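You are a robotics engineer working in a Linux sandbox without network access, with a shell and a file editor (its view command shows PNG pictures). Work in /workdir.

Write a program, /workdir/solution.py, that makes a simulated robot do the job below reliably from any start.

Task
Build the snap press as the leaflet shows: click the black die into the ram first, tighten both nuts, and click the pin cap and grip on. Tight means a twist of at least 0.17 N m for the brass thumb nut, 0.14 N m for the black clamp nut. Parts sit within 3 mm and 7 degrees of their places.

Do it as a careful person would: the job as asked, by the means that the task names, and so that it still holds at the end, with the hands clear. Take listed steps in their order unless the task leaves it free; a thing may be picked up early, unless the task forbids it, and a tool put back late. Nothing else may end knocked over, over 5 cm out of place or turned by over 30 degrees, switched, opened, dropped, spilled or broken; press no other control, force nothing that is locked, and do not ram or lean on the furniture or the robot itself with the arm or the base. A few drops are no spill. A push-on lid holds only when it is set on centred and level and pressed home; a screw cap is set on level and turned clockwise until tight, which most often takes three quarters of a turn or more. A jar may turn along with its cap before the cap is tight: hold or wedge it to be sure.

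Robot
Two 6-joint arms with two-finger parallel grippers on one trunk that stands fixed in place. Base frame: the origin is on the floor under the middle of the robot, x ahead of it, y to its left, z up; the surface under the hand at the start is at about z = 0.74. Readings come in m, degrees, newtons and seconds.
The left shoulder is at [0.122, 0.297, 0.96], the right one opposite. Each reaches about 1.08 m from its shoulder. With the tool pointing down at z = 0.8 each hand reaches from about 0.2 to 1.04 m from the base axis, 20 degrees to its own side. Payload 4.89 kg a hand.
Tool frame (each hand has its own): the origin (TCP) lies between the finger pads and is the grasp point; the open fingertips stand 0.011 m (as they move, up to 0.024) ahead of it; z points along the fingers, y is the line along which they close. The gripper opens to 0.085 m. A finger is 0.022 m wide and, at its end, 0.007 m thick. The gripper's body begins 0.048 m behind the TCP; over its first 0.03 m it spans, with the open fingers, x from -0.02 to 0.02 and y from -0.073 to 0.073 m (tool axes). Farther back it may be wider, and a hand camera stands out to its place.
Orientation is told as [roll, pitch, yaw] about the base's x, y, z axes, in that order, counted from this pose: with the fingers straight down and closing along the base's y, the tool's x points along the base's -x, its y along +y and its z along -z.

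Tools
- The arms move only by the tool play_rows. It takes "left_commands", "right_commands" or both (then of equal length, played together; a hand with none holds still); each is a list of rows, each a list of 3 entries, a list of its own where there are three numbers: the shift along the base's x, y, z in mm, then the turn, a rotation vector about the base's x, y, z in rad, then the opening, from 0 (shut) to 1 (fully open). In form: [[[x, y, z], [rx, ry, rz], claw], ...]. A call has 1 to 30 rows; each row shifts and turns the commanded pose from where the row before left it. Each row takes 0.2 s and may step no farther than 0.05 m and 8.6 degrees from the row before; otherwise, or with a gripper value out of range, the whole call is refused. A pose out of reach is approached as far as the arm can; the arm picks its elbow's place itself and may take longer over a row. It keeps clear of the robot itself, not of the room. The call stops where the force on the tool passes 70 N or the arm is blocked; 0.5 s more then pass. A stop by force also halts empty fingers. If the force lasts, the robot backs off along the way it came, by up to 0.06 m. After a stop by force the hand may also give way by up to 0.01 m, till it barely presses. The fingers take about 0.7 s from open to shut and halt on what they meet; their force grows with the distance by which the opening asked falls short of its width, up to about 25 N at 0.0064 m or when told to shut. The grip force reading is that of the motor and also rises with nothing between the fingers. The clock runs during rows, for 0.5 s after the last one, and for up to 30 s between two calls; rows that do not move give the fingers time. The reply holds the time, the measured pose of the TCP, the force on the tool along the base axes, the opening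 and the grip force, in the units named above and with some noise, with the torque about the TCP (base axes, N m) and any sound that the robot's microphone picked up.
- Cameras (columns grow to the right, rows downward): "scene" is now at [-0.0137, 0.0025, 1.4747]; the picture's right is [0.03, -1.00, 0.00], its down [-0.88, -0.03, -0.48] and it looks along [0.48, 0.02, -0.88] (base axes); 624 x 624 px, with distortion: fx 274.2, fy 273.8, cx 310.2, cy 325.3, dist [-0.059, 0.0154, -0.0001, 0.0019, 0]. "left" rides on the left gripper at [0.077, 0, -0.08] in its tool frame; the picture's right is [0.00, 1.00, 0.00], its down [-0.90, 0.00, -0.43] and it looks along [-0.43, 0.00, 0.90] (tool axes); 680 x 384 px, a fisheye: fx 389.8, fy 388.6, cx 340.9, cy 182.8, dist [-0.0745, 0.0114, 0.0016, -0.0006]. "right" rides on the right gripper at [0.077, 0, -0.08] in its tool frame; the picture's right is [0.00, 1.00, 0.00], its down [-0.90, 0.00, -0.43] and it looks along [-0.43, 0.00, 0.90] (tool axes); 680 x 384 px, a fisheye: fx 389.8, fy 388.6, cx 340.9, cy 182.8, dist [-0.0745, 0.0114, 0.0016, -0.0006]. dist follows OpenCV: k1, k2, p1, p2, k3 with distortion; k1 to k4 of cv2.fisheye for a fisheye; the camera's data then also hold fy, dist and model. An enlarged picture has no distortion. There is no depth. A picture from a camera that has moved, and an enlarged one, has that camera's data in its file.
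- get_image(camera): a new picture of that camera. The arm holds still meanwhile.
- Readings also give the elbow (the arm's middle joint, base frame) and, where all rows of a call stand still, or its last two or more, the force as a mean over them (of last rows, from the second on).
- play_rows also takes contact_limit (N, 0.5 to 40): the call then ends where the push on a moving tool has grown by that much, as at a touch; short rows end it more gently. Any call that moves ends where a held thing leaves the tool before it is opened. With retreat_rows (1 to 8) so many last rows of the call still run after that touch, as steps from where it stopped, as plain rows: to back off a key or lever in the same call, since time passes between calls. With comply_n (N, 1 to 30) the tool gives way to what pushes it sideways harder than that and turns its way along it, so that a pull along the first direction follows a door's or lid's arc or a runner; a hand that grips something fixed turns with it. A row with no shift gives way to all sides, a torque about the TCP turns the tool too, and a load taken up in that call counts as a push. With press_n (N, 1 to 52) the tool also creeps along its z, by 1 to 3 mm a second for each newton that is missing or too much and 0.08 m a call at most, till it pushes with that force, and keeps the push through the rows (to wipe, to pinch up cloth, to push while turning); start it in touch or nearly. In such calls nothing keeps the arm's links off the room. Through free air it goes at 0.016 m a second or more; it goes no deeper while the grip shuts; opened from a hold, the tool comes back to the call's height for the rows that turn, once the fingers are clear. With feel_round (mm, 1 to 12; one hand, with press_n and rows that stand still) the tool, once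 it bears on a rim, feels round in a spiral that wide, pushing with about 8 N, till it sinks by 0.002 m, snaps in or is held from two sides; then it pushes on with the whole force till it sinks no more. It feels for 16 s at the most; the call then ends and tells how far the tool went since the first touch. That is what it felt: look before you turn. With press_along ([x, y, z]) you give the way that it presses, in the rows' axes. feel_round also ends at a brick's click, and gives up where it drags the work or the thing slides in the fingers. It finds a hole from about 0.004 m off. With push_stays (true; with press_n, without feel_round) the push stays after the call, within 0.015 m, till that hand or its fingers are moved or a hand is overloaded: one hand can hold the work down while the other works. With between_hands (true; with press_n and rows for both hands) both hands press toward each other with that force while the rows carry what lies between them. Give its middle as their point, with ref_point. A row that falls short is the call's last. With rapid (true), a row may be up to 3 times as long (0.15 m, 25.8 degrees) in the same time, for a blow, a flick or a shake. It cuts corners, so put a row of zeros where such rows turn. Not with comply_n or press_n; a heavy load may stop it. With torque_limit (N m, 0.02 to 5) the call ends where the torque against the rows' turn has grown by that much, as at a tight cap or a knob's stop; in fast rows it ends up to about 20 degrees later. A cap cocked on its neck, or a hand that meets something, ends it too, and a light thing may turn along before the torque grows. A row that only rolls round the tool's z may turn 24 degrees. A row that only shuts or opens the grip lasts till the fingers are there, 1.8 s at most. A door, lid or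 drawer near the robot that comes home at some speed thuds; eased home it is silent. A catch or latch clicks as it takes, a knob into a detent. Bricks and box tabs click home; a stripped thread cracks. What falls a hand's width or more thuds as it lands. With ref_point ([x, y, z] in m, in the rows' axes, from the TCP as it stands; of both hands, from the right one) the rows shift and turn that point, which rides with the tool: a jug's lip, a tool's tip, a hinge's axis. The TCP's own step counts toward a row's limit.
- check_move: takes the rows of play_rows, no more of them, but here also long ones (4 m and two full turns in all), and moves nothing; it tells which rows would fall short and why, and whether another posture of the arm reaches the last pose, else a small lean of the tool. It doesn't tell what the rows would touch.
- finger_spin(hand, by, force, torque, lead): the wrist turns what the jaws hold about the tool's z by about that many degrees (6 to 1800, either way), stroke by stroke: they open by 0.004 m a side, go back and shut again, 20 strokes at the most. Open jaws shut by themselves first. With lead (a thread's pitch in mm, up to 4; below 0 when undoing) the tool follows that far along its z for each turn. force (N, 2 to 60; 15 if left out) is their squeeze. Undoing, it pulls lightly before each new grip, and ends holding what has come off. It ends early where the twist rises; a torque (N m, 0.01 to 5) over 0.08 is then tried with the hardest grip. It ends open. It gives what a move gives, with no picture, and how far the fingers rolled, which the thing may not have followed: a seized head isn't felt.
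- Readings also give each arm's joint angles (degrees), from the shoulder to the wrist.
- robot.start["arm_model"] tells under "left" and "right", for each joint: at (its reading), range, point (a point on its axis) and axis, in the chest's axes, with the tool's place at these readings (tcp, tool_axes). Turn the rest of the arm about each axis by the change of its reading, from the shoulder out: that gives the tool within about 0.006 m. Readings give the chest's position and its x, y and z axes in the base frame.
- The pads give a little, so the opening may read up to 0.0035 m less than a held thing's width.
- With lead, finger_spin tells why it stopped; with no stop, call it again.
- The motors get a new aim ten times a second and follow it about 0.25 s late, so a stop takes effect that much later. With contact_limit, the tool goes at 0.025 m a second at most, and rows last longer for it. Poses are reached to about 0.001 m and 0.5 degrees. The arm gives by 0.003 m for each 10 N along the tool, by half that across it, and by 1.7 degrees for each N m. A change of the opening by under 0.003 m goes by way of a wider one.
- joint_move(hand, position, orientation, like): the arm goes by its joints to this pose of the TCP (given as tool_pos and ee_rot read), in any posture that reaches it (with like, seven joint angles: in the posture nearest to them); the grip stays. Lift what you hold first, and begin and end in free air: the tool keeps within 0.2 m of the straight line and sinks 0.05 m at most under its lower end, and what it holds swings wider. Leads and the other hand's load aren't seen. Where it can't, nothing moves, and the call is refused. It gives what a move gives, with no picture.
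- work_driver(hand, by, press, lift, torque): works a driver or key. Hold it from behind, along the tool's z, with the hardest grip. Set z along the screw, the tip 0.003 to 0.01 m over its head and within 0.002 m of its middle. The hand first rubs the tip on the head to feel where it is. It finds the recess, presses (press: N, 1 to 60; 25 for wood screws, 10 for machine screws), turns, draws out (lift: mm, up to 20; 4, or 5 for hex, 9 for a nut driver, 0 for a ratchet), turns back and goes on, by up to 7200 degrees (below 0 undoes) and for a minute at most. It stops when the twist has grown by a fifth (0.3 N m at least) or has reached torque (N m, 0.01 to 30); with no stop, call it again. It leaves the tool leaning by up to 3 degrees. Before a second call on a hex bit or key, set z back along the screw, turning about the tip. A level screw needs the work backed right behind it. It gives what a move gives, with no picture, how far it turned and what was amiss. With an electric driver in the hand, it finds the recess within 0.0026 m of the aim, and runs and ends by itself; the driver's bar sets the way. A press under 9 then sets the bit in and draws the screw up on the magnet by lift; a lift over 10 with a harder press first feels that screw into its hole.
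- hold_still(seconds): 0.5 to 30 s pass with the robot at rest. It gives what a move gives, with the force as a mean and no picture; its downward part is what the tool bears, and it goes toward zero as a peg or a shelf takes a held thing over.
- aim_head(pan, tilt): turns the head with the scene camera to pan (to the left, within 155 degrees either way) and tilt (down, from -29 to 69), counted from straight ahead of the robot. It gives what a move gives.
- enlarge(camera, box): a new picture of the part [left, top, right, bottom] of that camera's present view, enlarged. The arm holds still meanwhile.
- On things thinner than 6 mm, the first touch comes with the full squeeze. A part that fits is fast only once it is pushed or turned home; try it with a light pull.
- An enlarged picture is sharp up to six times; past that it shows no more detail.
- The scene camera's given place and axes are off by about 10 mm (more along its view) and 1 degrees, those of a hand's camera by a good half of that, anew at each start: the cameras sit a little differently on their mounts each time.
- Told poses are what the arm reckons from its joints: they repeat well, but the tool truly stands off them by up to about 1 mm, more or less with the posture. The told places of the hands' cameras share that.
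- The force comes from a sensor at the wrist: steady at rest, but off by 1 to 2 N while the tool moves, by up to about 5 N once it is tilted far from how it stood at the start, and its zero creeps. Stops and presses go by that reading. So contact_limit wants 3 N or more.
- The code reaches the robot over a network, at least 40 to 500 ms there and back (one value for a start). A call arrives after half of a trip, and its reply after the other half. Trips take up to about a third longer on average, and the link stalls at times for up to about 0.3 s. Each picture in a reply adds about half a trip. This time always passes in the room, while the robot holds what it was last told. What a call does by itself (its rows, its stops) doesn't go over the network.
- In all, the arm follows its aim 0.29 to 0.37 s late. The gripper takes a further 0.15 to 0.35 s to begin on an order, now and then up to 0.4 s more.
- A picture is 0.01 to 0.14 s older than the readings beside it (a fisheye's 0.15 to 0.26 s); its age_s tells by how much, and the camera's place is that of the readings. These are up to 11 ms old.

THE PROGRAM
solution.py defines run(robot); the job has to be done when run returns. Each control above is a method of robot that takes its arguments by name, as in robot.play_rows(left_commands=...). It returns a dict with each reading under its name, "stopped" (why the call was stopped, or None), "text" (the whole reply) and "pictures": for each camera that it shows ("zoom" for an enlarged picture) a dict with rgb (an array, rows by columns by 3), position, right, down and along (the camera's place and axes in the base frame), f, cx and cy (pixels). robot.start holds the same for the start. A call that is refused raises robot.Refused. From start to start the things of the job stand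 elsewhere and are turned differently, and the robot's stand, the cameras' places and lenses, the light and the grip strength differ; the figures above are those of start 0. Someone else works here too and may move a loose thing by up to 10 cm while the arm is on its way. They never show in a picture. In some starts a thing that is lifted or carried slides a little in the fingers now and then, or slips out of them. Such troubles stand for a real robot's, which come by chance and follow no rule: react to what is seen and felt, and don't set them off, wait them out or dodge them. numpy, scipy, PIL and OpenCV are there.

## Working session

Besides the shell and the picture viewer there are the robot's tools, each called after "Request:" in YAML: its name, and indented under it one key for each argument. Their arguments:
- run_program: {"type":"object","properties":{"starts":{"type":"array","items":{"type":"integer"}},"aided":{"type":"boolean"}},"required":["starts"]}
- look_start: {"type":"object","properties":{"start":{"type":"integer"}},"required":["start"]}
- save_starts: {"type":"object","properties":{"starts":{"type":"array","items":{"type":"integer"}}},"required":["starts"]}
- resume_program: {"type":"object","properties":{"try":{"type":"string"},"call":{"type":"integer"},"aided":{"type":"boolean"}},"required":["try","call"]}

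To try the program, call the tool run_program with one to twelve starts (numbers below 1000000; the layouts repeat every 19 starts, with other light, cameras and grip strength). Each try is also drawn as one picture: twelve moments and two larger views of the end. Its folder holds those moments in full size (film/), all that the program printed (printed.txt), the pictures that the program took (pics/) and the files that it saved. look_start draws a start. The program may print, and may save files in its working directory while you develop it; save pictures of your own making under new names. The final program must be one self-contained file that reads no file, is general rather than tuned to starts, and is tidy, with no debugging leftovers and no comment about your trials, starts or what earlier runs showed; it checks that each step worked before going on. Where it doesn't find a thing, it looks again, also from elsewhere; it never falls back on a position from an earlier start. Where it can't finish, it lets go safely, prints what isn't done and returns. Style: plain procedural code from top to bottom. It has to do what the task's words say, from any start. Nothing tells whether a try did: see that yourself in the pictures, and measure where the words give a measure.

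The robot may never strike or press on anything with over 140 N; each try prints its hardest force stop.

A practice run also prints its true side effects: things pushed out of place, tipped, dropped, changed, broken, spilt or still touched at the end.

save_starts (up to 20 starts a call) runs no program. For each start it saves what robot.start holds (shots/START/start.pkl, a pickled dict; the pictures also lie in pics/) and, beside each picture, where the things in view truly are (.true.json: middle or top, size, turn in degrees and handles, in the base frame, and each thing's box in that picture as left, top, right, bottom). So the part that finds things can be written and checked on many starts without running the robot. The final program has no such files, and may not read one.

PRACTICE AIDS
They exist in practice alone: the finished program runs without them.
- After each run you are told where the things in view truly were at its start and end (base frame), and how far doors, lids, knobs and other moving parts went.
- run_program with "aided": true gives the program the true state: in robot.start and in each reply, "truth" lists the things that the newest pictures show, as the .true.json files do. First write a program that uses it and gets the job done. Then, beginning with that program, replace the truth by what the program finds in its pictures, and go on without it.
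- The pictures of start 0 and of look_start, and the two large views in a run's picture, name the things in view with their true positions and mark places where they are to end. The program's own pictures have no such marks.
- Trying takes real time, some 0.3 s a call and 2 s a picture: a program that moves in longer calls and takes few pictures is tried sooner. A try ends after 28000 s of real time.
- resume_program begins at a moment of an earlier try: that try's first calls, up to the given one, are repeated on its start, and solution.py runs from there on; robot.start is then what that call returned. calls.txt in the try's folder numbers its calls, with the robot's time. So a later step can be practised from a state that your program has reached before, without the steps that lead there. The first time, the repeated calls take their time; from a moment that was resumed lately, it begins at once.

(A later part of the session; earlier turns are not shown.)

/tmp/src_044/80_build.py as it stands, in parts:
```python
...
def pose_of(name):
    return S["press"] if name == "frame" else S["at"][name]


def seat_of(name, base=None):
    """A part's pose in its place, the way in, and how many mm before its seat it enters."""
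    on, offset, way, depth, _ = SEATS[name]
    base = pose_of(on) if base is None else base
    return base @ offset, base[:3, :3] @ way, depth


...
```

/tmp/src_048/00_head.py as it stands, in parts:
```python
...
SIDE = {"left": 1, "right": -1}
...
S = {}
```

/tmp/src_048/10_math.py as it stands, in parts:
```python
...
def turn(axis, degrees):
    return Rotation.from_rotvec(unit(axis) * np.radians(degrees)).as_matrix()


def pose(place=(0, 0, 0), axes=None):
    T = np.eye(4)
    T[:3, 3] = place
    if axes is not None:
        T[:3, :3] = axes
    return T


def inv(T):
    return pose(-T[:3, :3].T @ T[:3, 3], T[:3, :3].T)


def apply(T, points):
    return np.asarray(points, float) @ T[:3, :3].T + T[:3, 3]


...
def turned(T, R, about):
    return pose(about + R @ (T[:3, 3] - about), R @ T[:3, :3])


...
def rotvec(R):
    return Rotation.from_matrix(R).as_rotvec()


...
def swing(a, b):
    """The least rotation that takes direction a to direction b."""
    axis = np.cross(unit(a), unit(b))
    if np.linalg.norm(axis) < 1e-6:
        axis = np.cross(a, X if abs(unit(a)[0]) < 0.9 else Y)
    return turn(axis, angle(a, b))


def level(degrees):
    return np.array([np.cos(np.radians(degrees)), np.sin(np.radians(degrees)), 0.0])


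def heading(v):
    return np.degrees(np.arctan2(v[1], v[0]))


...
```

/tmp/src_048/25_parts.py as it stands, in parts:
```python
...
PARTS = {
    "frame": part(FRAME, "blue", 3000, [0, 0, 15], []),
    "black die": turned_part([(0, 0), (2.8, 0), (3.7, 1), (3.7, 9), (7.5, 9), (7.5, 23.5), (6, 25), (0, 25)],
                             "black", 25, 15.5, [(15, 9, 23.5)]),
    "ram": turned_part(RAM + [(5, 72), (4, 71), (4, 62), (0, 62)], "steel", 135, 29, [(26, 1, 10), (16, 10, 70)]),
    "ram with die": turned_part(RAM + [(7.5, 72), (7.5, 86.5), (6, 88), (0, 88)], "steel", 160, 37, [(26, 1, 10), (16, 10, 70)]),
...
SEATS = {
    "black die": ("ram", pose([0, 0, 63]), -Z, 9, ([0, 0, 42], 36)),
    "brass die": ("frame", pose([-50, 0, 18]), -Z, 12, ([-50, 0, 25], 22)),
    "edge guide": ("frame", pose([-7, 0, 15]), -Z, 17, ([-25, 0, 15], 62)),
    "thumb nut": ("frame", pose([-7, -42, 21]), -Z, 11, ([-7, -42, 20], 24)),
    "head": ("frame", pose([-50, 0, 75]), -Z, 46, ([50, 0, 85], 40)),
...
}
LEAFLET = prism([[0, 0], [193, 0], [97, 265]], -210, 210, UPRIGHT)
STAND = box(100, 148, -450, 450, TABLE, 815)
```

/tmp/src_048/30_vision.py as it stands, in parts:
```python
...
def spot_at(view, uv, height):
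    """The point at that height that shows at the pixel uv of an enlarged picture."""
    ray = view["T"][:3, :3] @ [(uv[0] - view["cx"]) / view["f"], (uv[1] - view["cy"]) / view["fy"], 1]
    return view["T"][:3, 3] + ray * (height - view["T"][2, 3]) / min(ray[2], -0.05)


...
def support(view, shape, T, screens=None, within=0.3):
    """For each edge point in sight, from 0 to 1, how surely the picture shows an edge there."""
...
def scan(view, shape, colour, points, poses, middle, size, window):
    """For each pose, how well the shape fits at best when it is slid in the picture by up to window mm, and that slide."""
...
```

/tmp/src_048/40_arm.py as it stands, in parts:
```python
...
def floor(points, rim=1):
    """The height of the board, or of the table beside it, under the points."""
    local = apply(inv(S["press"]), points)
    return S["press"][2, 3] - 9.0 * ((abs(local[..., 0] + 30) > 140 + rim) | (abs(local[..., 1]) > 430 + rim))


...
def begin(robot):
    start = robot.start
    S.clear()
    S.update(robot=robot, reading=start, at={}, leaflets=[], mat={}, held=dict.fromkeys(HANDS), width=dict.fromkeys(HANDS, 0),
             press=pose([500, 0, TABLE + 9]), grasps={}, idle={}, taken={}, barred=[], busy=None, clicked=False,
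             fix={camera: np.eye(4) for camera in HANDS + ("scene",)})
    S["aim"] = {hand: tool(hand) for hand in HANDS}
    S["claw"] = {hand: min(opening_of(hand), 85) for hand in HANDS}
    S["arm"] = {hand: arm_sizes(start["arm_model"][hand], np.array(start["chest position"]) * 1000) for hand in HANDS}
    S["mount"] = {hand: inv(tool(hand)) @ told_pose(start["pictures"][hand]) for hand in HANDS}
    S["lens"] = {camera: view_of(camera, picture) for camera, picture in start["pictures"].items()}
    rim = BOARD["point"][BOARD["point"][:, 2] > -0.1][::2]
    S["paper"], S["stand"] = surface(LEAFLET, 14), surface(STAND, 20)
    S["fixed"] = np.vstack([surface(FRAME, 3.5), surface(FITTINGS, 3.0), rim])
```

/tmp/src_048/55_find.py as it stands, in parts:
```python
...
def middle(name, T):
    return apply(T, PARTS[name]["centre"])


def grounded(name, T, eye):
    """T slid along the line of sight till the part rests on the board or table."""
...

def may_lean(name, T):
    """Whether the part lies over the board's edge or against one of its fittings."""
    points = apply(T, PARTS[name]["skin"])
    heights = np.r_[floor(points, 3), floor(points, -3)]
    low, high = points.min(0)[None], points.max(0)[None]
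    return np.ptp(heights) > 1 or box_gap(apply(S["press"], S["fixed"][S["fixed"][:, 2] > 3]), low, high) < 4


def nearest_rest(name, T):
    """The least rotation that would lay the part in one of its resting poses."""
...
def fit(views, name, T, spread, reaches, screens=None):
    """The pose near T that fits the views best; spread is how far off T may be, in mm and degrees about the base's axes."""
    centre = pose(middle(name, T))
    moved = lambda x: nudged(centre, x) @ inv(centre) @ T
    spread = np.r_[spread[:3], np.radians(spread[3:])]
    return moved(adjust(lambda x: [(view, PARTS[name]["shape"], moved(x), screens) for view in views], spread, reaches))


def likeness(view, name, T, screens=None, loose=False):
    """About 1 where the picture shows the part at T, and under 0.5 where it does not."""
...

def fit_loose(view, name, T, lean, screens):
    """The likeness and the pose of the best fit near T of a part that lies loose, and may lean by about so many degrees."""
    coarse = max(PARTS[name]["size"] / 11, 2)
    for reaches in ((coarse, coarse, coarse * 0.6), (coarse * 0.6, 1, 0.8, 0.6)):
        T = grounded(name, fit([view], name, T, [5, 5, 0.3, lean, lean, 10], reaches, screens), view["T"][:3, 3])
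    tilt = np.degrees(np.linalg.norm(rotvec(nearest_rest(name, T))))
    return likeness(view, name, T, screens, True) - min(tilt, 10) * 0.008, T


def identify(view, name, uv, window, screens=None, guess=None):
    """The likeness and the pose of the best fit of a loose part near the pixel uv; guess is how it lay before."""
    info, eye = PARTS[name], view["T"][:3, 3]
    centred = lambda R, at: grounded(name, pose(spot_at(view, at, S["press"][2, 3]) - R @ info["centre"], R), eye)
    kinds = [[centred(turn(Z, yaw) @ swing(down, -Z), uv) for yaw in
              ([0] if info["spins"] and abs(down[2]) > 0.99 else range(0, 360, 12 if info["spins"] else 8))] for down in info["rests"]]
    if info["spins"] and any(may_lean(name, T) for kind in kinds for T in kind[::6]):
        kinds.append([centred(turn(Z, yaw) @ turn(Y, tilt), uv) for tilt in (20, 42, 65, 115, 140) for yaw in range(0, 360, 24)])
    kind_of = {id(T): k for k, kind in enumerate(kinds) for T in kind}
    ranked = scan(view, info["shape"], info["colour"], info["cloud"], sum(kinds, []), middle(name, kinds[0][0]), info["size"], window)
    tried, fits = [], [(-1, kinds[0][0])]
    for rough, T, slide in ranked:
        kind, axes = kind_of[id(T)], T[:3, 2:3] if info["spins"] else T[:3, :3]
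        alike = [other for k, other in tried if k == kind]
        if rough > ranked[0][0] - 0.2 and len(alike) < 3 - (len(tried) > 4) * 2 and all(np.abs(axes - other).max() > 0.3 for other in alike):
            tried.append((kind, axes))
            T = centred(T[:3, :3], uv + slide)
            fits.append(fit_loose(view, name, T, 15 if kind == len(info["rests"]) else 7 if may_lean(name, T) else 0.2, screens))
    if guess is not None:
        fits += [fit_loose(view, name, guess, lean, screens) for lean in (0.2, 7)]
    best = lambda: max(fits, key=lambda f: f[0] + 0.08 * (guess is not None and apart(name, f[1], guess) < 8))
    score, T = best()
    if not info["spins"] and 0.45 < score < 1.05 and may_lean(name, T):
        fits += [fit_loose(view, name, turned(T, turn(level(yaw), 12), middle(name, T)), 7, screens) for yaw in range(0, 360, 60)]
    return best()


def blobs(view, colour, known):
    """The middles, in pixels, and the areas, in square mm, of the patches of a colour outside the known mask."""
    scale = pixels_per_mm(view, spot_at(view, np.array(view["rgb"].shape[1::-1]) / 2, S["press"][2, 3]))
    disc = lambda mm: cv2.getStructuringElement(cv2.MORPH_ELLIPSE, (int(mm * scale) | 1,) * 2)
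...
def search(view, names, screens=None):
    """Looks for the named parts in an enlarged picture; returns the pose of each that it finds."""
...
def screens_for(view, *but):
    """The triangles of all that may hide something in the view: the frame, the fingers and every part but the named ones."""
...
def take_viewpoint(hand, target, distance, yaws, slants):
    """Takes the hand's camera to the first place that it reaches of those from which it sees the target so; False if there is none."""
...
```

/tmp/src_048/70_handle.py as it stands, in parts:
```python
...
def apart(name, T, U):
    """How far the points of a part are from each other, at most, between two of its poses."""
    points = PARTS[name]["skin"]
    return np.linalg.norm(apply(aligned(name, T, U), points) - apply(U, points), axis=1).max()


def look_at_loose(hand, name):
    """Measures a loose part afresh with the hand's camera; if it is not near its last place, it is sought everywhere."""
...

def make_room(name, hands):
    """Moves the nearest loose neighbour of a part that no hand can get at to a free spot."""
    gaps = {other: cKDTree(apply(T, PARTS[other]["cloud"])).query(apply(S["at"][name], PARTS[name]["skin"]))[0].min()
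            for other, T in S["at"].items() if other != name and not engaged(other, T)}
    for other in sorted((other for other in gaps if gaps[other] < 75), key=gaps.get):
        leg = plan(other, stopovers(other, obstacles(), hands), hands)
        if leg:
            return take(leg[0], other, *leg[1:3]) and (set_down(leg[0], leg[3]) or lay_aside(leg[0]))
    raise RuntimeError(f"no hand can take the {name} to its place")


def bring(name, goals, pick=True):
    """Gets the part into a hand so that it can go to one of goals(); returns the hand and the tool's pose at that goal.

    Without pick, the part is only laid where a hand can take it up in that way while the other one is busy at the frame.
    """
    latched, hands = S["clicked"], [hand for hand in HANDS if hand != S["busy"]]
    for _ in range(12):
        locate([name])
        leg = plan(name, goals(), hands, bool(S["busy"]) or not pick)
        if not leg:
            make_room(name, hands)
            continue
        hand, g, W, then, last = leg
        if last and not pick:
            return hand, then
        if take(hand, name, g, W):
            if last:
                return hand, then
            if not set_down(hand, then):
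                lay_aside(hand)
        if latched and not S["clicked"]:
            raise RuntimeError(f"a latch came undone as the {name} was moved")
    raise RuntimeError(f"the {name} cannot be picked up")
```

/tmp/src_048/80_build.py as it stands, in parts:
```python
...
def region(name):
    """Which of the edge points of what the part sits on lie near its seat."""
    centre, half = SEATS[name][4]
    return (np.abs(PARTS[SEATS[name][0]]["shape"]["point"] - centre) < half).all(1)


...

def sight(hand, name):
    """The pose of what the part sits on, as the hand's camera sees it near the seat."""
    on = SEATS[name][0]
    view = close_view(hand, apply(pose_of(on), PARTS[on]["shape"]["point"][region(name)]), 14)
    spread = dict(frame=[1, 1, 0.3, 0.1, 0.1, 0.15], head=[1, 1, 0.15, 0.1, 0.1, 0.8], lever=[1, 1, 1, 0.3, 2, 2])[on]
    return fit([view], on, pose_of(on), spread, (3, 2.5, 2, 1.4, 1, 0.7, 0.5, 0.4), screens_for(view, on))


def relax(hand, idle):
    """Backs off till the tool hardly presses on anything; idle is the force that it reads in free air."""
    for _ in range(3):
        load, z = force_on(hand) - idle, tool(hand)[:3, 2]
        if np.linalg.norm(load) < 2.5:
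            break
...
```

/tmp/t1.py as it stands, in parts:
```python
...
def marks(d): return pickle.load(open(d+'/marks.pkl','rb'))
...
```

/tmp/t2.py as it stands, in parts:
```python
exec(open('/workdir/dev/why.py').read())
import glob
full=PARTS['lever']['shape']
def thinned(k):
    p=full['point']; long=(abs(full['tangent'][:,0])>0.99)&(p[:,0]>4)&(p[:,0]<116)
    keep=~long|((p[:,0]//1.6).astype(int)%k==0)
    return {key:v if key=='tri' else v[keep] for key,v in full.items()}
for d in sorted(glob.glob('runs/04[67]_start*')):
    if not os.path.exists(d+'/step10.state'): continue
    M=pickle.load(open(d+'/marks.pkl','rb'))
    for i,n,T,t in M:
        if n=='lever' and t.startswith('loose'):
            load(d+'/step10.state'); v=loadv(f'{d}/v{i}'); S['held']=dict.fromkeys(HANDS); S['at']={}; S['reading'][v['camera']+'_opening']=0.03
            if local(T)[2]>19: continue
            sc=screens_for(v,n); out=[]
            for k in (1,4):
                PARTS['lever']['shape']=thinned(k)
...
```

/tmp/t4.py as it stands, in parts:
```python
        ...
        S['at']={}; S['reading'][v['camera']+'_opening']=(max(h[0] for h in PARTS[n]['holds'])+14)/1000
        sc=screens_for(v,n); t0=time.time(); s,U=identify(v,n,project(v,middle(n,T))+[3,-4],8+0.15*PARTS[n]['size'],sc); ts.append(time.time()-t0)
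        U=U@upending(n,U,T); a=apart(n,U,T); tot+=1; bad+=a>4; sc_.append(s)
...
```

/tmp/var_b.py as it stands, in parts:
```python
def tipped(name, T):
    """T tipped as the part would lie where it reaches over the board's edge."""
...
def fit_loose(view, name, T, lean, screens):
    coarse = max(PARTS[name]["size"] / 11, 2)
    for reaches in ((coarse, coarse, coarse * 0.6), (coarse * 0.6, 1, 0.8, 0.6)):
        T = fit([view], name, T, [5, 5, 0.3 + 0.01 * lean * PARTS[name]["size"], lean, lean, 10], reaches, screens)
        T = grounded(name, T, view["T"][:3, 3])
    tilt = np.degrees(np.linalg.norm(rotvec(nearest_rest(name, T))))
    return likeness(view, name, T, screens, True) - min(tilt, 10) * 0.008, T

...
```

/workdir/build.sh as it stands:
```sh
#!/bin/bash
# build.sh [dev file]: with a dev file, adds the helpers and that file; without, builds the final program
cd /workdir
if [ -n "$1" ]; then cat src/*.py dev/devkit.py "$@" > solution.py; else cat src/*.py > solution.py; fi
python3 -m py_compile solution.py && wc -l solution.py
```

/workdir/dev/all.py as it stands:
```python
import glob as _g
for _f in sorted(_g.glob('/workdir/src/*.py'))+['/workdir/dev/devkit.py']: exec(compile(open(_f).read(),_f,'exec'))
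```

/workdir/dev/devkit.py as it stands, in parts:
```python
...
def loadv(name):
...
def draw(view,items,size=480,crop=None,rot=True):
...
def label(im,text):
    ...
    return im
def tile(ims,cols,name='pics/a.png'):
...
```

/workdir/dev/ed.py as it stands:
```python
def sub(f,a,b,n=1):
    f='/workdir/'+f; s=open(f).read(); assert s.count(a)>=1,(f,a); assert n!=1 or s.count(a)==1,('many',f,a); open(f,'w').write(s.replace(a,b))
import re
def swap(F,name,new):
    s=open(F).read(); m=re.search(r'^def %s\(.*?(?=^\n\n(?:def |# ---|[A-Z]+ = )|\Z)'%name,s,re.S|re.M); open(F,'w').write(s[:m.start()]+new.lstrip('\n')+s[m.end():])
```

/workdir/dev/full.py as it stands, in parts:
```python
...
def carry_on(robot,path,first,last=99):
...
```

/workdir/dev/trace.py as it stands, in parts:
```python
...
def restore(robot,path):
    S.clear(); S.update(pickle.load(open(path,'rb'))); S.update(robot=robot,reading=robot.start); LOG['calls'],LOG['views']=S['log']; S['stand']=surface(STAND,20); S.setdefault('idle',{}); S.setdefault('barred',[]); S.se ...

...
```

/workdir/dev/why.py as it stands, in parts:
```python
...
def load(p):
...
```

```bash
cd /workdir && python3 - <<'E'
s=open('/tmp/var_b.py').read()
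a='''        T = fit([view], name, T, [5, 5, 0.3 + 0.01 * lean * PARTS[name]["size"], lean, lean, 10], reaches, screens)
        T = grounded(name, T, view["T"][:3, 3])
'''
b='''        T = fit([view], name, grounded(name, T, view["T"][:3, 3]), [5, 5, 0.3 + 0.01 * lean * PARTS[name]["size"], lean, lean, 10], reaches, screens)
'''
assert a in s
open('/tmp/var_d.py','w').write(s.replace(a,b))
E
OMP_NUM_THREADS=1 timeout 560 python3 /tmp/t4.py d; ls dev; 
```

```text
046_start15 36 thumb nut loose 1.09 ->1.20 apart 3.1 tilt 0.0 -> 0.6
047_start12 53 thumb nut loose 1.12 ->1.18 apart 2.6 tilt 0.0 -> 0.7
047_start13 32 thumb nut loose 1.10 ->1.21 apart 2.8 tilt 0.0 -> 0.3
047_start15 36 thumb nut loose 1.11 ->1.21 apart 2.9 tilt 0.0 -> 0.2
047_start8 89 lever loose 1.16 ->0.71 apart 15.2 tilt 2.2 -> 1.1
048_start114 28 edge guide loose 0.84 ->1.06 apart 113.4 tilt 152.8 -> 6.3
048_start117 46 clamp nut loose 0.97 ->1.05 apart 3.1 tilt 0.0 -> 0.5
d 71 bad 2 time 0.5 max 1.5 mean score 1.139
all.py
body.py
brief.sh
devkit.py
dims.py
e1.py
ed.py
full.py
gather.py
last.sh
lib0.py
m1.py
m2.py
m3.py
m4.py
meas.py
show.py
t1.py
t10.py
t11.py
t2.py
t3.py
t4.py
t5.py
t6.py
t7.py
t8.py
t9.py
trace.py
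u1.py
u10.py
u11.py
u12.py
u2.py
u3.py
u4.py
u5.py
u6.py
u7.py
u8.py
u9.py
v0.py
w1.py
w2.py
w3.py
w4.py
why.py
```

```bash
cd /workdir && python3 - <<'E'
exec(open('dev/ed.py').read())
swap('src/55_find.py','fit_loose','''
def fit_loose(view, name, T, lean, screens):
    """The likeness and the pose of the best fit near T of a part that lies loose, and may lean by about so many degrees."""
    info, eye = PARTS[name], view["T"][:3, 3]
    coarse, rise = max(info["size"] / 11, 2), 0 if info["spins"] else 0.01 * lean * info["size"]
    for reaches in ((coarse, coarse, coarse * 0.6), (coarse * 0.6, 1, 0.8, 0.6)):
        T = fit([view], name, grounded(name, T, eye), [5, 5, 0.3 + rise, lean, lean, 10], reaches, screens)
    T = grounded(name, T, eye) if rise < 1 else T
    tilt = np.degrees(np.linalg.norm(rotvec(nearest_rest(name, T))))
    return likeness(view, name, T, screens, True) - min(tilt, 10) * 0.008, T
''')
sub('src/55_find.py','''def may_lean(name, T):''','''def tipped(name, T):
    """T tipped as a flat-footed part would lie where it reaches over the board's edge."""
    points, centre = apply(T, PARTS[name]["skin"]), middle(name, T)
    if PARTS[name]["spins"] or np.ptp(floor(points)) < 1:
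        return T
    faces = ConvexHull(points - np.outer(floor(points), Z)).equations
    faces = faces[faces[:, 2] < -0.8]
    under = faces[np.argmin((faces[:, :2] @ centre[:2] + faces[:, 3]) / faces[:, 2])]
    return turned(T, swing(under[:3], -Z), centre)


def may_lean(name, T):''')
swap('src/55_find.py','identify','''
def identify(view, name, uv, window, screens=None, guess=None):
    """The likeness and the pose of the best fit of a loose part near the pixel uv; guess is how it lay before."""
    info, eye = PARTS[name], view["T"][:3, 3]
    centred = lambda R, at: grounded(name, pose(spot_at(view, at, S["press"][2, 3]) - R @ info["centre"], R), eye)
    laid = lambda down, yaw: grounded(name, tipped(name, centred(turn(Z, yaw) @ swing(down, -Z), uv)), eye)
    yaws = range(0, 360, 12 if info["spins"] else 8)
    kinds = [[laid(down, yaw) for yaw in ([0] if info["spins"] and abs(down[2]) > 0.99 else yaws)] for down in info["rests"]]
    if info["spins"] and any(may_lean(name, T) for kind in kinds for T in kind[::6]):
        kinds.append([centred(turn(Z, yaw) @ turn(Y, tilt), uv) for tilt in (20, 42, 65, 115, 140) for yaw in yaws[::2]])
    kind_of = {id(T): k for k, kind in enumerate(kinds) for T in kind}
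    ranked = scan(view, info["shape"], info["colour"], info["cloud"], sum(kinds, []), middle(name, kinds[0][0]), info["size"], window)
    tried, fits = [], [(-1, kinds[0][0])]
    for rough, T, slide in ranked:
        kind, axes = kind_of[id(T)], T[:3, 2:3] if info["spins"] else T[:3, :3]
        alike = [other for k, other in tried if k == kind]
        if rough > ranked[0][0] - 0.2 and len(alike) < 3 - (len(tried) > 4) * 2 and all(np.abs(axes - other).max() > 0.3 for other in alike):
            tried.append((kind, axes))
            T = centred(T[:3, :3], uv + slide)
            fits.append(fit_loose(view, name, T, 15 if kind == len(info["rests"]) else 7 if may_lean(name, T) else 0.2, screens))
    if guess is not None:
        fits += [fit_loose(view, name, guess, lean, screens) for lean in (0.2, 7)]
    worth = lambda found: found[0] + 0.08 * (guess is not None and apart(name, found[1], guess) < 8)
    for score, T in sorted(fits, key=worth)[:-3:-1]:
        if not info["spins"] and score > 0.45 and max(found[0] for found in fits) < 1.05 and may_lean(name, T):
            starts = [tipped(name, turned(T, nearest_rest(name, T), middle(name, T)))]
            starts += [turned(T, turn(level(yaw), 12), middle(name, T)) for yaw in range(0, 360, 60)]
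            fits += [fit_loose(view, name, start, 7, screens) for start in starts]
    return max(fits, key=worth)
''')
swap('src/80_build.py','sight','''
def sight(hand, name):
    """The pose of what the part sits on, as the hand's camera sees it near the seat."""
    on = SEATS[name][0]
    T, shape, (spread, pivot, yaws) = pose_of(on), PARTS[on]["shape"], PLAY[on]
    view = close_view(hand, apply(T, shape["point"][region(name)]), 14)
    screens, reaches = screens_for(view, on), (3, 2.5, 2, 1.4, 1, 0.7, 0.5, 0.4)
    fits = [fit([view], on, turned(T, turn(Z, yaw), apply(T, pivot)), spread, reaches, screens) for yaw in yaws]
    scores = np.array([support(view, shape, U, screens).mean() for U in fits]) - 0.015 * np.abs(yaws)
    if scores.max() < 0.3:
        raise RuntimeError(f"the {on} is not seen where the {name} is to go")
    return fits[scores.argmax()]
''')
sub('src/25_parts.py','''LEAFLET = prism''','''# How far what a part sits on may be off, in mm and degrees, and the point about which it may be turned by these angles.
PLAY = {
    "frame": ([1, 1, 0.3, 0.1, 0.1, 0.15], [0, 0, 0], [0]),
    "head": ([1, 1, 0.15, 0.1, 0.1, 0.8], [100, 0, 0], [0, 2, -2]),
    "lever": ([1, 1, 1, 0.3, 2, 2], [0, 0, 0], [0, 1.5, -1.5, 3, -3, 4.5, -4.5]),
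}
LEAFLET = prism''')
E
cat > /tmp/t5.py <<'E'
exec(open('/workdir/dev/why.py').read())
import glob,sys
vec=lambda s:np.array([float(x) for x in s.split()])
ims=[]; lows={}
for d in sorted(glob.glob('runs/04[678]_start*')):
    M={m[0]:m for m in pickle.load(open(d+'/marks.pkl','rb')) if m[3].startswith('sight')}; k=0; name=None
    for l in open(d+'/log.txt'):
        m=re.search(r'== (\d+)',l)
        if m: k=int(m[1])
        m=re.search(r' vantage (.*?) \[',l)
        if m: name=m[1]
        m=re.search(r' in hand (.*) v(\d+) l',l)
        if m: held=[x for x in pickle.load(open(d+'/marks.pkl','rb')) if x[0]==int(m[2])][0]; op=float(re.search(r'op ([\d.]+)',l)[1])
        m=re.search(r' sight (.*) v(\d+) s ([\d.]+)',l)
        if not m or (d.endswith('117') and int(m[2])>110): continue
        on,i=m[1],int(m[2]); load(f'{d}/step{k}.state'); v=loadv(f'{d}/v{i}'); h=v['camera']
        if name not in SEATS or on not in (*S['at'],'frame'): continue
        hv=loadv(f'{d}/v{held[0]}'); S['held'][h]=name,inv(hv['tool'])@held[2]; S['width'][h]=op; S['reading'][h+'_opening']=op/1000; S['at'].pop(name,None)
        close_view=lambda *a:v
        try: U=sight(h,name)
        except RuntimeError as e: print(d,i,e); continue
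        s=support(v,PARTS[on]['shape'],U,screens_for(v,on)).mean(); lows.setdefault(on,[]).append(s)
        dd=(seat_of(name,U)[0]-seat_of(name,M[i][2])[0])[:3,3]
        if np.linalg.norm(dd)>0.4 or s<0.5:
            print(d[5:],name,i,m[3],'-> %.2f'%s,dd,flush=True); ims.append(label(draw(v,[(PARTS[on]['shape'],U),(PARTS[on]['shape'],M[i][2])],390),f'{d[5:]} v{i} {name} {s:.2f}'))
print({k:np.percentile(v,[0,5,50]) for k,v in lows.items()})
tile(ims[:12],4)
E
(OMP_NUM_THREADS=1 timeout 560 python3 /tmp/t4.py old > /tmp/o1.txt 2>&1 &); OMP_NUM_THREADS=1 timeout 560 python3 /tmp/t5.py; cat /tmp/o1.txt
```

```text
runs/046_start0 36 the frame is not seen where the thumb nut is to go
046_start0 lever 80 0.22 -> 0.55 [ 0.06 -0.59 -0.  ]
046_start0 pin 91 0.74 -> 0.68 [ 0.26  0.35 -0.63]
046_start1 spring 56 0.43 -> 0.43 [0. 0. 0.]
046_start1 pin 91 0.77 -> 0.55 [ 0.04  0.08 -0.51]
046_start16 pin 85 0.78 -> 0.68 [ 0.02  0.3  -0.34]
runs/046_start18 108 the head is not seen where the lever is to go
046_start6 edge guide 43 0.75 -> 0.75 [0.56 0.01 0.  ]
runs/046_start6 48 the frame is not seen where the thumb nut is to go
046_start6 clamp nut 59 0.46 -> 0.46 [0. 0. 0.]
046_start6 pin 105 0.78 -> 0.66 [0.26 0.02 1.03]
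046_start7 pin 94 0.84 -> 0.63 [ 1.53  2.26 -1.15]
046_start7 cap 98 0.62 -> 0.65 [0.36 1.37 0.02]
047_start13 pin 82 0.69 -> 0.56 [-0.04  0.06 -0.6 ]
047_start14 ram with die 71 0.57 -> 0.47 [-0.07  0.08 -0.01]
047_start14 pin 96 0.74 -> 0.63 [ 0.1   0.47 -1.05]
047_start14 cap 100 0.69 -> 0.76 [ 0.36  1.03 -0.02]
047_start17 pin 84 0.67 -> 0.54 [ 0.15  0.15 -0.61]
047_start4 cap 133 0.77 -> 0.80 [0.28 0.92 0.08]
runs/047_start5 73 the frame is not seen where the head is to go
047_start5 pin 126 0.83 -> 0.72 [ 0.14  0.49 -0.73]
runs/047_start8 42 the frame is not seen where the head is to go
047_start8 lever 92 0.70 -> 0.65 [-0.6  -0.12 -0.16]
047_start8 pin 98 0.71 -> 0.68 [ 0.2  -0.11 -0.38]
047_start8 cap 103 0.40 -> 0.41 [-0.01  0.01  0.  ]
047_start8 grip 110 0.75 -> 0.76 [-0.01  0.05  0.4 ]
048_start115 thumb nut 45 0.46 -> 0.46 [0. 0. 0.]
runs/048_start115 56 the frame is not seen where the clamp nut is to go
048_start115 pin 92 0.84 -> 0.72 [ 0.07  0.52 -0.75]
048_start116 pin 86 0.68 -> 0.59 [-0.15 -0.12  0.62]
048_start117 cap 93 0.60 -> 0.63 [-0.43 -1.61 -0.02]
048_start117 grip 100 0.26 -> 0.76 [-0.08 -3.92  0.1 ]
048_start117 grip 103 0.22 -> 0.74 [ 0.3  -5.37  0.05]
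048_start117 grip 110 0.22 -> 0.49 [-0.06 -6.54 -1.28]
048_start120 pin 104 0.65 -> 0.66 [ 1.17  1.98 -0.57]
048_start121 pin 94 0.85 -> 0.76 [ 0.21  0.35 -0.74]
048_start125 spring 52 0.48 -> 0.48 [0. 0. 0.]
048_start130 pin 88 0.85 -> 0.66 [ 0.2  -0.01 -0.46]
{'frame': array([0.46, 0.62, 0.76]), 'head': array([0.41, 0.52, 0.66]), 'lever': array([0.49, 0.72, 0.76])}
047_start8 89 lever loose 1.16 ->0.71 apart 15.2 tilt 2.2 -> 1.1
048_start114 28 edge guide loose 0.84 ->1.06 apart 113.4 tilt 152.8 -> 6.3
old 71 bad 2 time 0.5 max 1.5 mean score 1.131
```

```bash
cd /workdir && for p in "046_start0 v36" "046_start18 v108" "046_start6 v48" "047_start5 v73" "047_start8 v42" "048_start115 v56" "046_start0 v80"; do set -- $p; grep -h -B3 "sight .* $2 " runs/$1/log.txt | sed 's/  */ /g' | cut -c1-170 | tail -3; echo; done; grep -h " sight " runs/04[5678]*/log.txt | grep -v "sight lever" | awk '{for(i=1;i<=NF;i++) if($i=="s") print $(i+1), $(i+3), $0}' | sort -n | head -14 | sed 's/  */ /g' | cut -c1-150
```

```text
 [131 253s] vantage thumb nut [0. 0. 0.] tool z [-0.01 -0.01 -1. ] x [-0.96 -0.26 0.01]
 [134 259s] in hand thumb nut v35 l 1.22 mid [ 0.08 -0.92 17.6 ] d [ 0.14 -0.17 -0.13] [ 0.01 -0.12 -0. ] op 23.9 Fz -0.2 tool [ 0.21 -0.28 0.09]
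 [135 259s] sight frame v36 s 0.90 n 70 d seat [ 0.34 -0.74 0.03] [-0.01 0. 0.01]

 [1012 1879s] vantage lever [ 69.44 -45.86 34.91] tool z [ 0.27 -0. -0.96] x [-0.96 0.01 -0.27]
 [1015 1885s] in hand lever v107 l 1.00 mid [-20.87 -0.34 27.36] d [-0.04 -0.39 -0.05] [-0.05 -0.05 0.08] op 12.2 Fz -2.9 tool [-0.1 -0.05 0.14]
 [1016 1885s] sight head v108 s 0.84 n 133 d seat [ 0.7 -0.78 0.02] [ 0.01 0.01 -0.11]

 [178 356s] vantage thumb nut [0. 0. 0.] tool z [-0.01 -0.01 -1. ] x [-0.95 -0.31 0.01]
 [181 361s] in hand thumb nut v47 l 1.15 mid [-0.67 -1.3 19.02] d [-0.01 -0.18 -0.12] [-0.01 -0.15 -0.01] op 24.1 Fz -0.3 tool [-0.28 -0.1 0.01]
 [182 361s] sight frame v48 s 0.89 n 65 d seat [-0.4 -1.7 -0.03] [ 0. -0. 0.]

 [362 858s] vantage head [34.98 45.01 0.26] tool z [-0. 0.01 -1. ] x [-1. -0. 0.]
 [365 865s] in hand head v72 l 0.88 mid [-11.47 0.51 67.39] d [ 0.77 -0.14 0.28] [ 0.1 -0.41 0.07] op 27.2 Fz -3.8 tool [0.3 0.05 0.25]
 [366 865s] sight frame v73 s 0.71 n 344 d seat [0.51 0.26 0.03] [-0.02 -0.01 0.03]

 [273 594s] vantage head [34.77 45.18 -0.16] tool z [ 0. -0. -1.] x [-1. -0.01 -0. ]
 [276 601s] in hand head v41 l 1.11 mid [-13.45 -0.29 66.87] d [-0.08 -0.06 0.14] [ 0.04 0.01 -0.08] op 27.2 Fz -3.4 tool [-0.63 -0.18 0.2 ]
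 [277 601s] sight frame v42 s 0.68 n 336 d seat [ 2.27 -1.44 0.13] [-0.02 0.03 -0.03]

 [321 681s] vantage clamp nut [0. 0. 0.] tool z [-0. -0. -1.] x [-0.63 -0.78 0. ]
 [324 687s] in hand clamp nut v55 l 0.88 mid [-1.5 0.28 16.27] d [-0.03 0.06 -0.09] [-0. -0.38 -0.01] op 32.0 Fz 0.7 tool [-0.24 -0.6 -0.13]
 [325 687s] sight frame v56 s 0.88 n 91 d seat [0.54 0.28 0.04] [0. 0. 0.01]

 [490 1118s] vantage lever [ 0. 0. 35.] tool z [ 0.01 -0. -1. ] x [-1. -0. -0.01]
 [493 1126s] in hand lever v79 l 1.21 mid [-32.18 -0.79 28.4 ] d [-0.02 -0.03 -0.05] [ 0.06 -0.75 -0.09] op 12.0 Fz -1.0 tool [ 0.22 -0.34 0.15]
 [494 1126s] sight head v80 s 0.22 n 35 d seat [ 0.09 -0.12 0. ] [0. 0. 0.52]

0.22 35 [494 1126s] sight head v80 s 0.22 n 35 d seat [ 0.09 -0.12 0. ] [0. 0. 0.52]
0.40 228 [670 1358s] sight head v103 s 0.40 n 228 d seat [-2.54 0.65 -0.01] [-0. -0.01 0.11]
0.43 132 [376 928s] sight head v56 s 0.43 n 132 d seat [ 0.75 -1.12 0.01] [0.01 0. 0.28]
0.46 165 [302 709s] sight frame v59 s 0.46 n 165 d seat [ 0.85 -0.04 -0.01] [0.01 0.01 0. ]
0.46 61 [191 334s] sight frame v45 s 0.46 n 61 d seat [0.76 0.4 0.03] [0. 0. 0.01]
0.48 208 [361 978s] sight head v52 s 0.48 n 208 d seat [ 0.37 -1.23 0.19] [ 0.01 0.05 -0.02]
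0.50 136 [361 793s] sight head v52 s 0.50 n 136 d seat [-0.07 -0.16 0. ] [-0.01 0. 0.09]
0.51 127 [420 990s] sight head v65 s 0.51 n 127 d seat [ 0.38 -1.83 0.01] [0.01 0.01 0.37]
0.51 160 [303 641s] sight frame v48 s 0.51 n 160 d seat [2.22 0.31 0.01] [-0. 0.03 0. ]
0.52 126 [398 931s] sight head v69 s 0.52 n 126 d seat [ 0.45 -0.03 0.02] [ 0. 0.01 -0.03]
0.52 134 [379 947s] sight head v62 s 0.52 n 134 d seat [1.59 1.41 0.03] [-0.01 0.01 -0.16]
0.52 143 [340 822s] sight head v52 s 0.52 n 143 d seat [ 0.11 -0.24 0.01] [0. 0. 0.01]
0.53 129 [431 1038s] sight head v73 s 0.53 n 129 d seat [ 0.25 -0.44 0.01] [ 0. 0. -0.07]
0.53 132 [372 843s] sight head v62 s 0.53 n 132 d seat [ 0.28 -0.95 0.01] [0. 0.01 0.25]
```

View /workdir/pics/a.png

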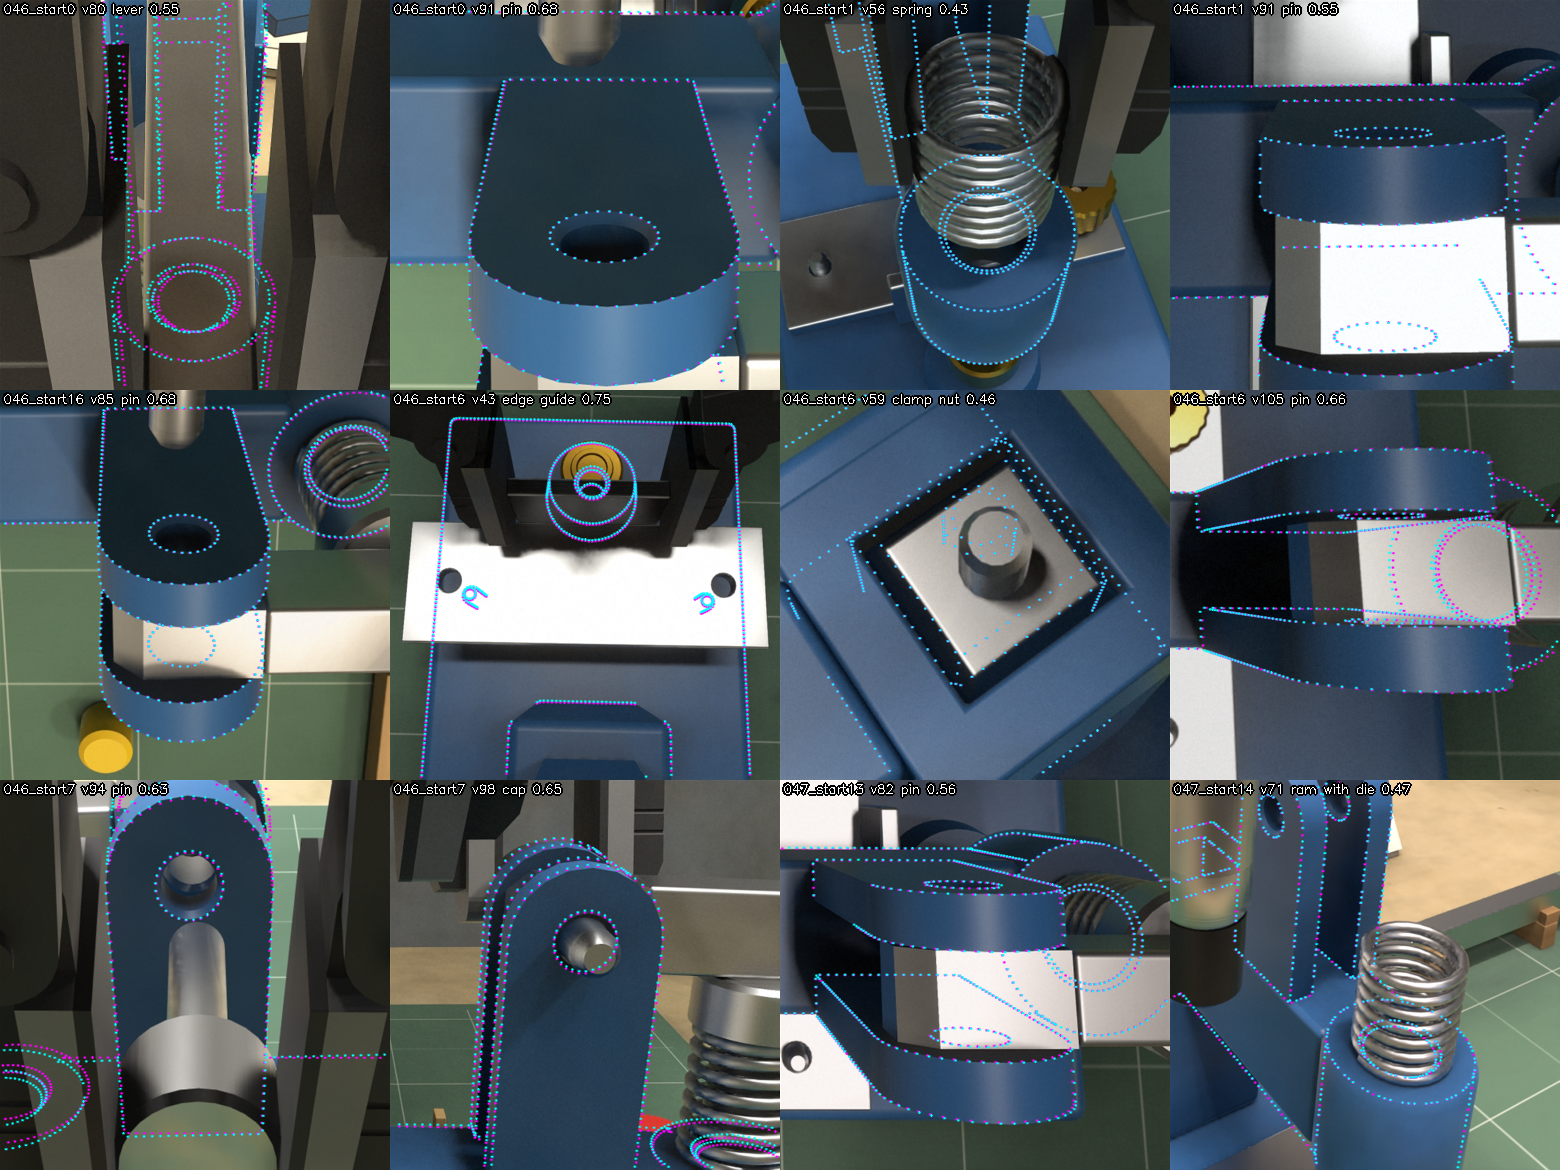

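```bash
cd /workdir && python3 - <<'E'
exec(open('dev/ed.py').read())
s=open('src/25_parts.py').read(); a=s.index('# How far what a part sits on'); b=s.index('LEAFLET = prism'); open('src/25_parts.py','w').write(s[:a]+s[b:])
swap('src/80_build.py','sight','''
def sight(hand, name):
    """The pose of what the part sits on, as the hand's camera sees it near the seat."""
    on = SEATS[name][0]
    T, shape = pose_of(on), PARTS[on]["shape"]
    view = close_view(hand, apply(T, shape["point"][region(name)]), 14)
    spread = dict(frame=[1, 1, 0.3, 0.1, 0.1, 0.15], head=[1, 1, 0.15, 0.1, 0.1, 0.8], lever=[1, 1, 1, 0.3, 2, 2])[on]
    screens, reaches = screens_for(view, on), (3, 2.5, 2, 1.4, 1, 0.7, 0.5, 0.4)
    yaws = (0, 1.5, -1.5, 3, -3, 4.5, -4.5) if on == "lever" else (0,)  # The lever has side play between the cheeks.
    fits = [fit([view], on, T @ pose(axes=turn(Z, yaw)), spread, reaches, screens) for yaw in yaws]
    seen, T = max(((support(view, shape, U, screens), U) for U in fits), key=lambda found: found[0].mean())
    if len(seen) > 60 and seen.mean() < 0.3:
        raise RuntimeError(f"the {on} is not seen where the {name} is to go")
    return T
''')
sub('src/70_handle.py','''def make_room(name, hands):''','''def lies_otherwise(name, hands):
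    """Looks at a loose part once more, each time from another side; True if it does not lie as was thought."""
    target = middle(name, S["at"][name])
    S["looks"] += 1
    for hand in sorted(hands, key=lambda hand: -SIDE[hand] * target[1]):
        yaws = heading(target - S["arm"][hand]["base"]) + 50 * S["looks"] + np.arange(0, 360, 45)
        if take_viewpoint(hand, target, 250, yaws, (28, 15)):
            return look_at_loose(hand, name) > 4
    return False


def make_room(name, hands):''')
sub('src/70_handle.py','''        if not leg:
            make_room(name, hands)
            continue''','''        if not leg:
            if not lies_otherwise(name, hands):
                make_room(name, hands)
            continue''')
sub('src/40_arm.py','busy=None, clicked=False,','busy=None, clicked=False, looks=0,')
sub('dev/trace.py',"S.setdefault('clicked',False)","S.setdefault('clicked',False); S.setdefault('looks',0)")
E
OMP_NUM_THREADS=1 timeout 560 python3 /tmp/t5.py | grep -v " pin \| cap "; grep -c . runs/048_start114/calls.txt; sed -n 95,106p runs/048_start114/calls.txt | cut -c1-120; grep -l ROOM runs/04[5678]*/log.txt
```

```text
046_start0 thumb nut 36 0.90 -> 0.00 [-0.34  0.74 -0.03]
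046_start0 lever 80 0.22 -> 0.22 [0. 0. 0.]
046_start1 spring 56 0.43 -> 0.43 [0. 0. 0.]
046_start18 lever 108 0.84 -> 0.00 [-0.7   0.78 -0.02]
046_start6 edge guide 43 0.75 -> 0.75 [0.56 0.01 0.  ]
046_start6 thumb nut 48 0.89 -> 0.00 [0.4  1.7  0.03]
046_start6 clamp nut 59 0.46 -> 0.46 [0. 0. 0.]
047_start14 ram with die 71 0.57 -> 0.47 [-0.07  0.08 -0.01]
047_start5 head 73 0.71 -> 0.00 [-0.51 -0.26 -0.03]
047_start8 head 42 0.68 -> 0.00 [-2.27  1.44 -0.13]
047_start8 lever 92 0.70 -> 0.65 [-0.6  -0.12 -0.16]
048_start115 thumb nut 45 0.46 -> 0.46 [0. 0. 0.]
048_start115 clamp nut 56 0.88 -> 0.00 [-0.54 -0.28 -0.04]
048_start117 grip 100 0.26 -> 0.77 [ 0.09 -4.1  -0.02]
048_start117 grip 103 0.22 -> 0.74 [ 0.3  -5.37  0.05]
048_start117 grip 110 0.22 -> 0.50 [-0.08 -6.63 -1.22]
048_start125 spring 52 0.48 -> 0.48 [0. 0. 0.]
{'frame': array([0.  , 0.54, 0.75]), 'head': array([0.  , 0.51, 0.66]), 'lever': array([0.5 , 0.72, 0.77])}
105
95 186.5 s play_rows
96 188.4 s play_rows
97 188.6 s enlarge
98 190.0 s hold_still
99 190.9 s check_move
100 194.8 s play_rows
101 195.0 s enlarge
102 195.7 s enlarge
103 200.2 s check_move
104 206.8 s play_rows
105 215.9 s hold_still
runs/048_start114/log.txt
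```

```bash
cd /workdir && cat dev/w4.py; python3 - <<'E'
import pickle
s=pickle.load(open('/workdir/runs/048_start114/trouble102.state','rb')); print(s['log'])
E
cat > dev/r1.py <<'E'
def run(robot):
    carry_on(robot,'/workdir/runs/048_start114/trouble102.state',3,3)
E
./build.sh dev/trace.py dev/full.py dev/r1.py
```

```text
exec(open('/workdir/dev/all.py').read())
S.update(pickle.load(open('/workdir/runs/025_start12/pin in.state','rb')))
marks=pickle.load(open('/workdir/runs/025_start12/marks.pkl','rb'))
ims=[]
for i,n,T,t in marks:
    if n=='head' and i>=80:
        v=loadv('/workdir/runs/025_start12/v%d'%i); P=T@SEATS['pin'][1]
        best=None
        for d in (0,2,4):
            U=fit([v],'pin',shifted(P,-d*Y),[0.15,2,0.15,.1,.1,.1],(2,1.4,1,.7,.5,.3),apply(T,PARTS['head']['shape']['tri']))
            s=support(v,PARTS['pin']['shape'],U,apply(T,PARTS['head']['shape']['tri'])).mean()
            if best is None or s>best[0]: best=s,U
        print(i,best[0],apply(inv(T),best[1][:3,3]))
        ims.append(label(draw(v,[(PARTS['pin']['shape'],best[1],apply(T,PARTS['head']['shape']['tri']))],300,crop=3),'v%d'%i))
tile(ims,6)
(98, 26)
2337 solution.py
```

Request:
resume_program:
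  try: "runs/048_start114"
  call: 102

```text
start 114: the program ran to its end; ended at 273 s after 45 calls; force stops 0; side effects: none; picture: runs/049_start114/film.png
truly, at the start (base frame, m): brass die middle [0.364, 0.365, 0.761], turned -71.0 degrees; edge guide middle [0.243, 0.252, 0.76], turned 70.0 degrees; press head middle [0.45, 0.092, 0.796], turned -89.0 degrees; return spring middle [0.412, 0.3, 0.763], turned -34.0 degrees; ram middle [0.375, 0.215, 0.785], turned -57.0 degrees; press lever middle [0.507, -0.232, 0.771], turned 0.0 degrees; pivot pin middle [0.407, -0.253, 0.767], turned -102.0 degrees; brass thumb nut middle [0.222, -0.019, 0.749], turned -101.0 degrees; black clamp nut middle [0.274, -0.227, 0.757], turned 47.0 degrees; black die middle [0.447, 0.361, 0.761], turned -169.0 degrees; lever grip middle [0.428, -0.386, 0.779], turned 120.0 degrees; pin cap middle [0.288, -0.036, 0.757], turned 54.0 degrees; press frame middle [0.437, -0.05, 0.809], turned -90.0 degrees; snap press kit board middle [0.407, -0.05, 0.755], turned -90.0 degrees; snap press leaflet middle [0.707, -0.088, 0.873], turned -102.0 degrees
truly, at the end (base frame, m): brass die middle [0.387, -0.05, 0.779], turned -116.0 degrees; edge guide middle [0.428, -0.049, 0.779], turned -90.0 degrees; press head middle [0.45, 0.092, 0.796], turned -89.0 degrees; return spring middle [0.412, 0.3, 0.763], turned -34.0 degrees; ram middle [0.375, 0.214, 0.785], turned -57.0 degrees; press lever middle [0.507, -0.232, 0.771], turned 0.0 degrees; pivot pin middle [0.407, -0.253, 0.767], turned -103.0 degrees; brass thumb nut middle [0.222, -0.019, 0.749], turned -101.0 degrees; black clamp nut middle [0.274, -0.227, 0.757], turned 47.0 degrees;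 black die middle [0.375, 0.214, 0.825], turned -152.0 degrees; lever grip middle [0.428, -0.386, 0.779], turned 120.0 degrees; pin cap middle [0.288, -0.036, 0.757], turned 54.0 degrees
BUILT
```

```bash
cd /workdir && grep -h "loose\|plan\|confirm" runs/049_start114/log.txt | sed 's/  */ /g' | cut -c1-150; cat > dev/r1.py <<'E'
def run(robot):
    carry_on(robot,'/workdir/runs/048_start117/step12.state',13,13)
E
./build.sh dev/trace.py dev/full.py dev/r1.py
```

```text
 [98 196s] plan edge guide None 2.6s
 [102 205s] loose edge guide v27 l 1.19 moved 114.0 [ -1.32 2.96 -14.14] at [-217.31 325.73 -9.84] tilt 7.1
 [102 205s] plan edge guide (3.2, [('left', 27), ('left', 30)]) 0.2s
 [105 210s] loose edge guide v28 l 1.11 moved 6.5 [-0.24 -1.98 3.95] at [-217.54 323.53 -6.01] tilt 6.6
 [105 210s] plan edge guide (2.9, [('left', 25), ('left', 30)]) 0.2s
 [108 214s] loose edge guide v29 l 1.16 moved 1.8 [-0.11 0.39 -0.05] at [-217.82 323.93 -5.97] tilt 4.8
 [139 262s] confirm edge guide v33 s 0.87 n 242 [-6.67 -0.79 14.6 ] off seat [ 0.36 -0.83 -0.37] tilt 0.8 yaw -0.3
2337 solution.py
```

Request:
resume_program:
  try: "runs/048_start117"
  call: 633

```text
start 117: the program ran to its end; ended at 1420 s after 32 calls; force stops 0; side effects: none; picture: runs/050_start117/film.png
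truly, at the start (base frame, m): brass die middle [0.418, -0.193, 0.761], turned -65.0 degrees; edge guide middle [0.59, 0.311, 0.763], turned -151.0 degrees; press head middle [0.492, 0.198, 0.796], turned -99.0 degrees; return spring middle [0.499, 0.293, 0.763], turned 111.0 degrees; ram middle [0.265, 0.12, 0.776], turned 21.0 degrees; press lever middle [0.557, -0.282, 0.771], turned 0.0 degrees; pivot pin middle [0.457, -0.303, 0.767], turned -101.0 degrees; brass thumb nut middle [0.473, -0.499, 0.757], turned -143.0 degrees; black clamp nut middle [0.58, -0.449, 0.757], turned 45.0 degrees; black die middle [0.286, -0.182, 0.752], turned -150.0 degrees; lever grip middle [0.266, -0.253, 0.77], turned 109.0 degrees; pin cap middle [0.356, -0.136, 0.757], turned -94.0 degrees; press frame middle [0.487, -0.1, 0.809], turned -90.0 degrees; snap press kit board middle [0.457, -0.1, 0.755], turned -90.0 degrees; snap press leaflet middle [0.733, -0.14, 0.873], turned -95.0 degrees
truly, at the end (base frame, m): brass die middle [0.439, -0.101, 0.779], turned 97.0 degrees; edge guide middle [0.48, -0.101, 0.779], turned -90.0 degrees; press head middle [0.489, -0.101, 0.87], turned -90.0 degrees; return spring middle [0.439, -0.101, 0.871], turned 98.0 degrees; ram middle [0.438, -0.101, 0.859], turned 84.0 degrees; press lever middle [0.403, -0.102, 0.902], turned -89.0 degrees; pivot pin middle [0.475, -0.104, 0.905], turned -171.0 degrees; brass thumb nut middle [0.482, -0.142, 0.778], turned -91.0 degrees; black clamp nut middle [0.539, -0.101, 0.868], turned 102.0 degrees; black die middle [0.439, -0.101, 0.82], turned -76.0 degrees; lever grip middle [0.321, -0.103, 0.898], turned 88.0 degrees; pin cap middle [0.475, -0.078, 0.905], turned -180.0 degrees
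BUILT
```

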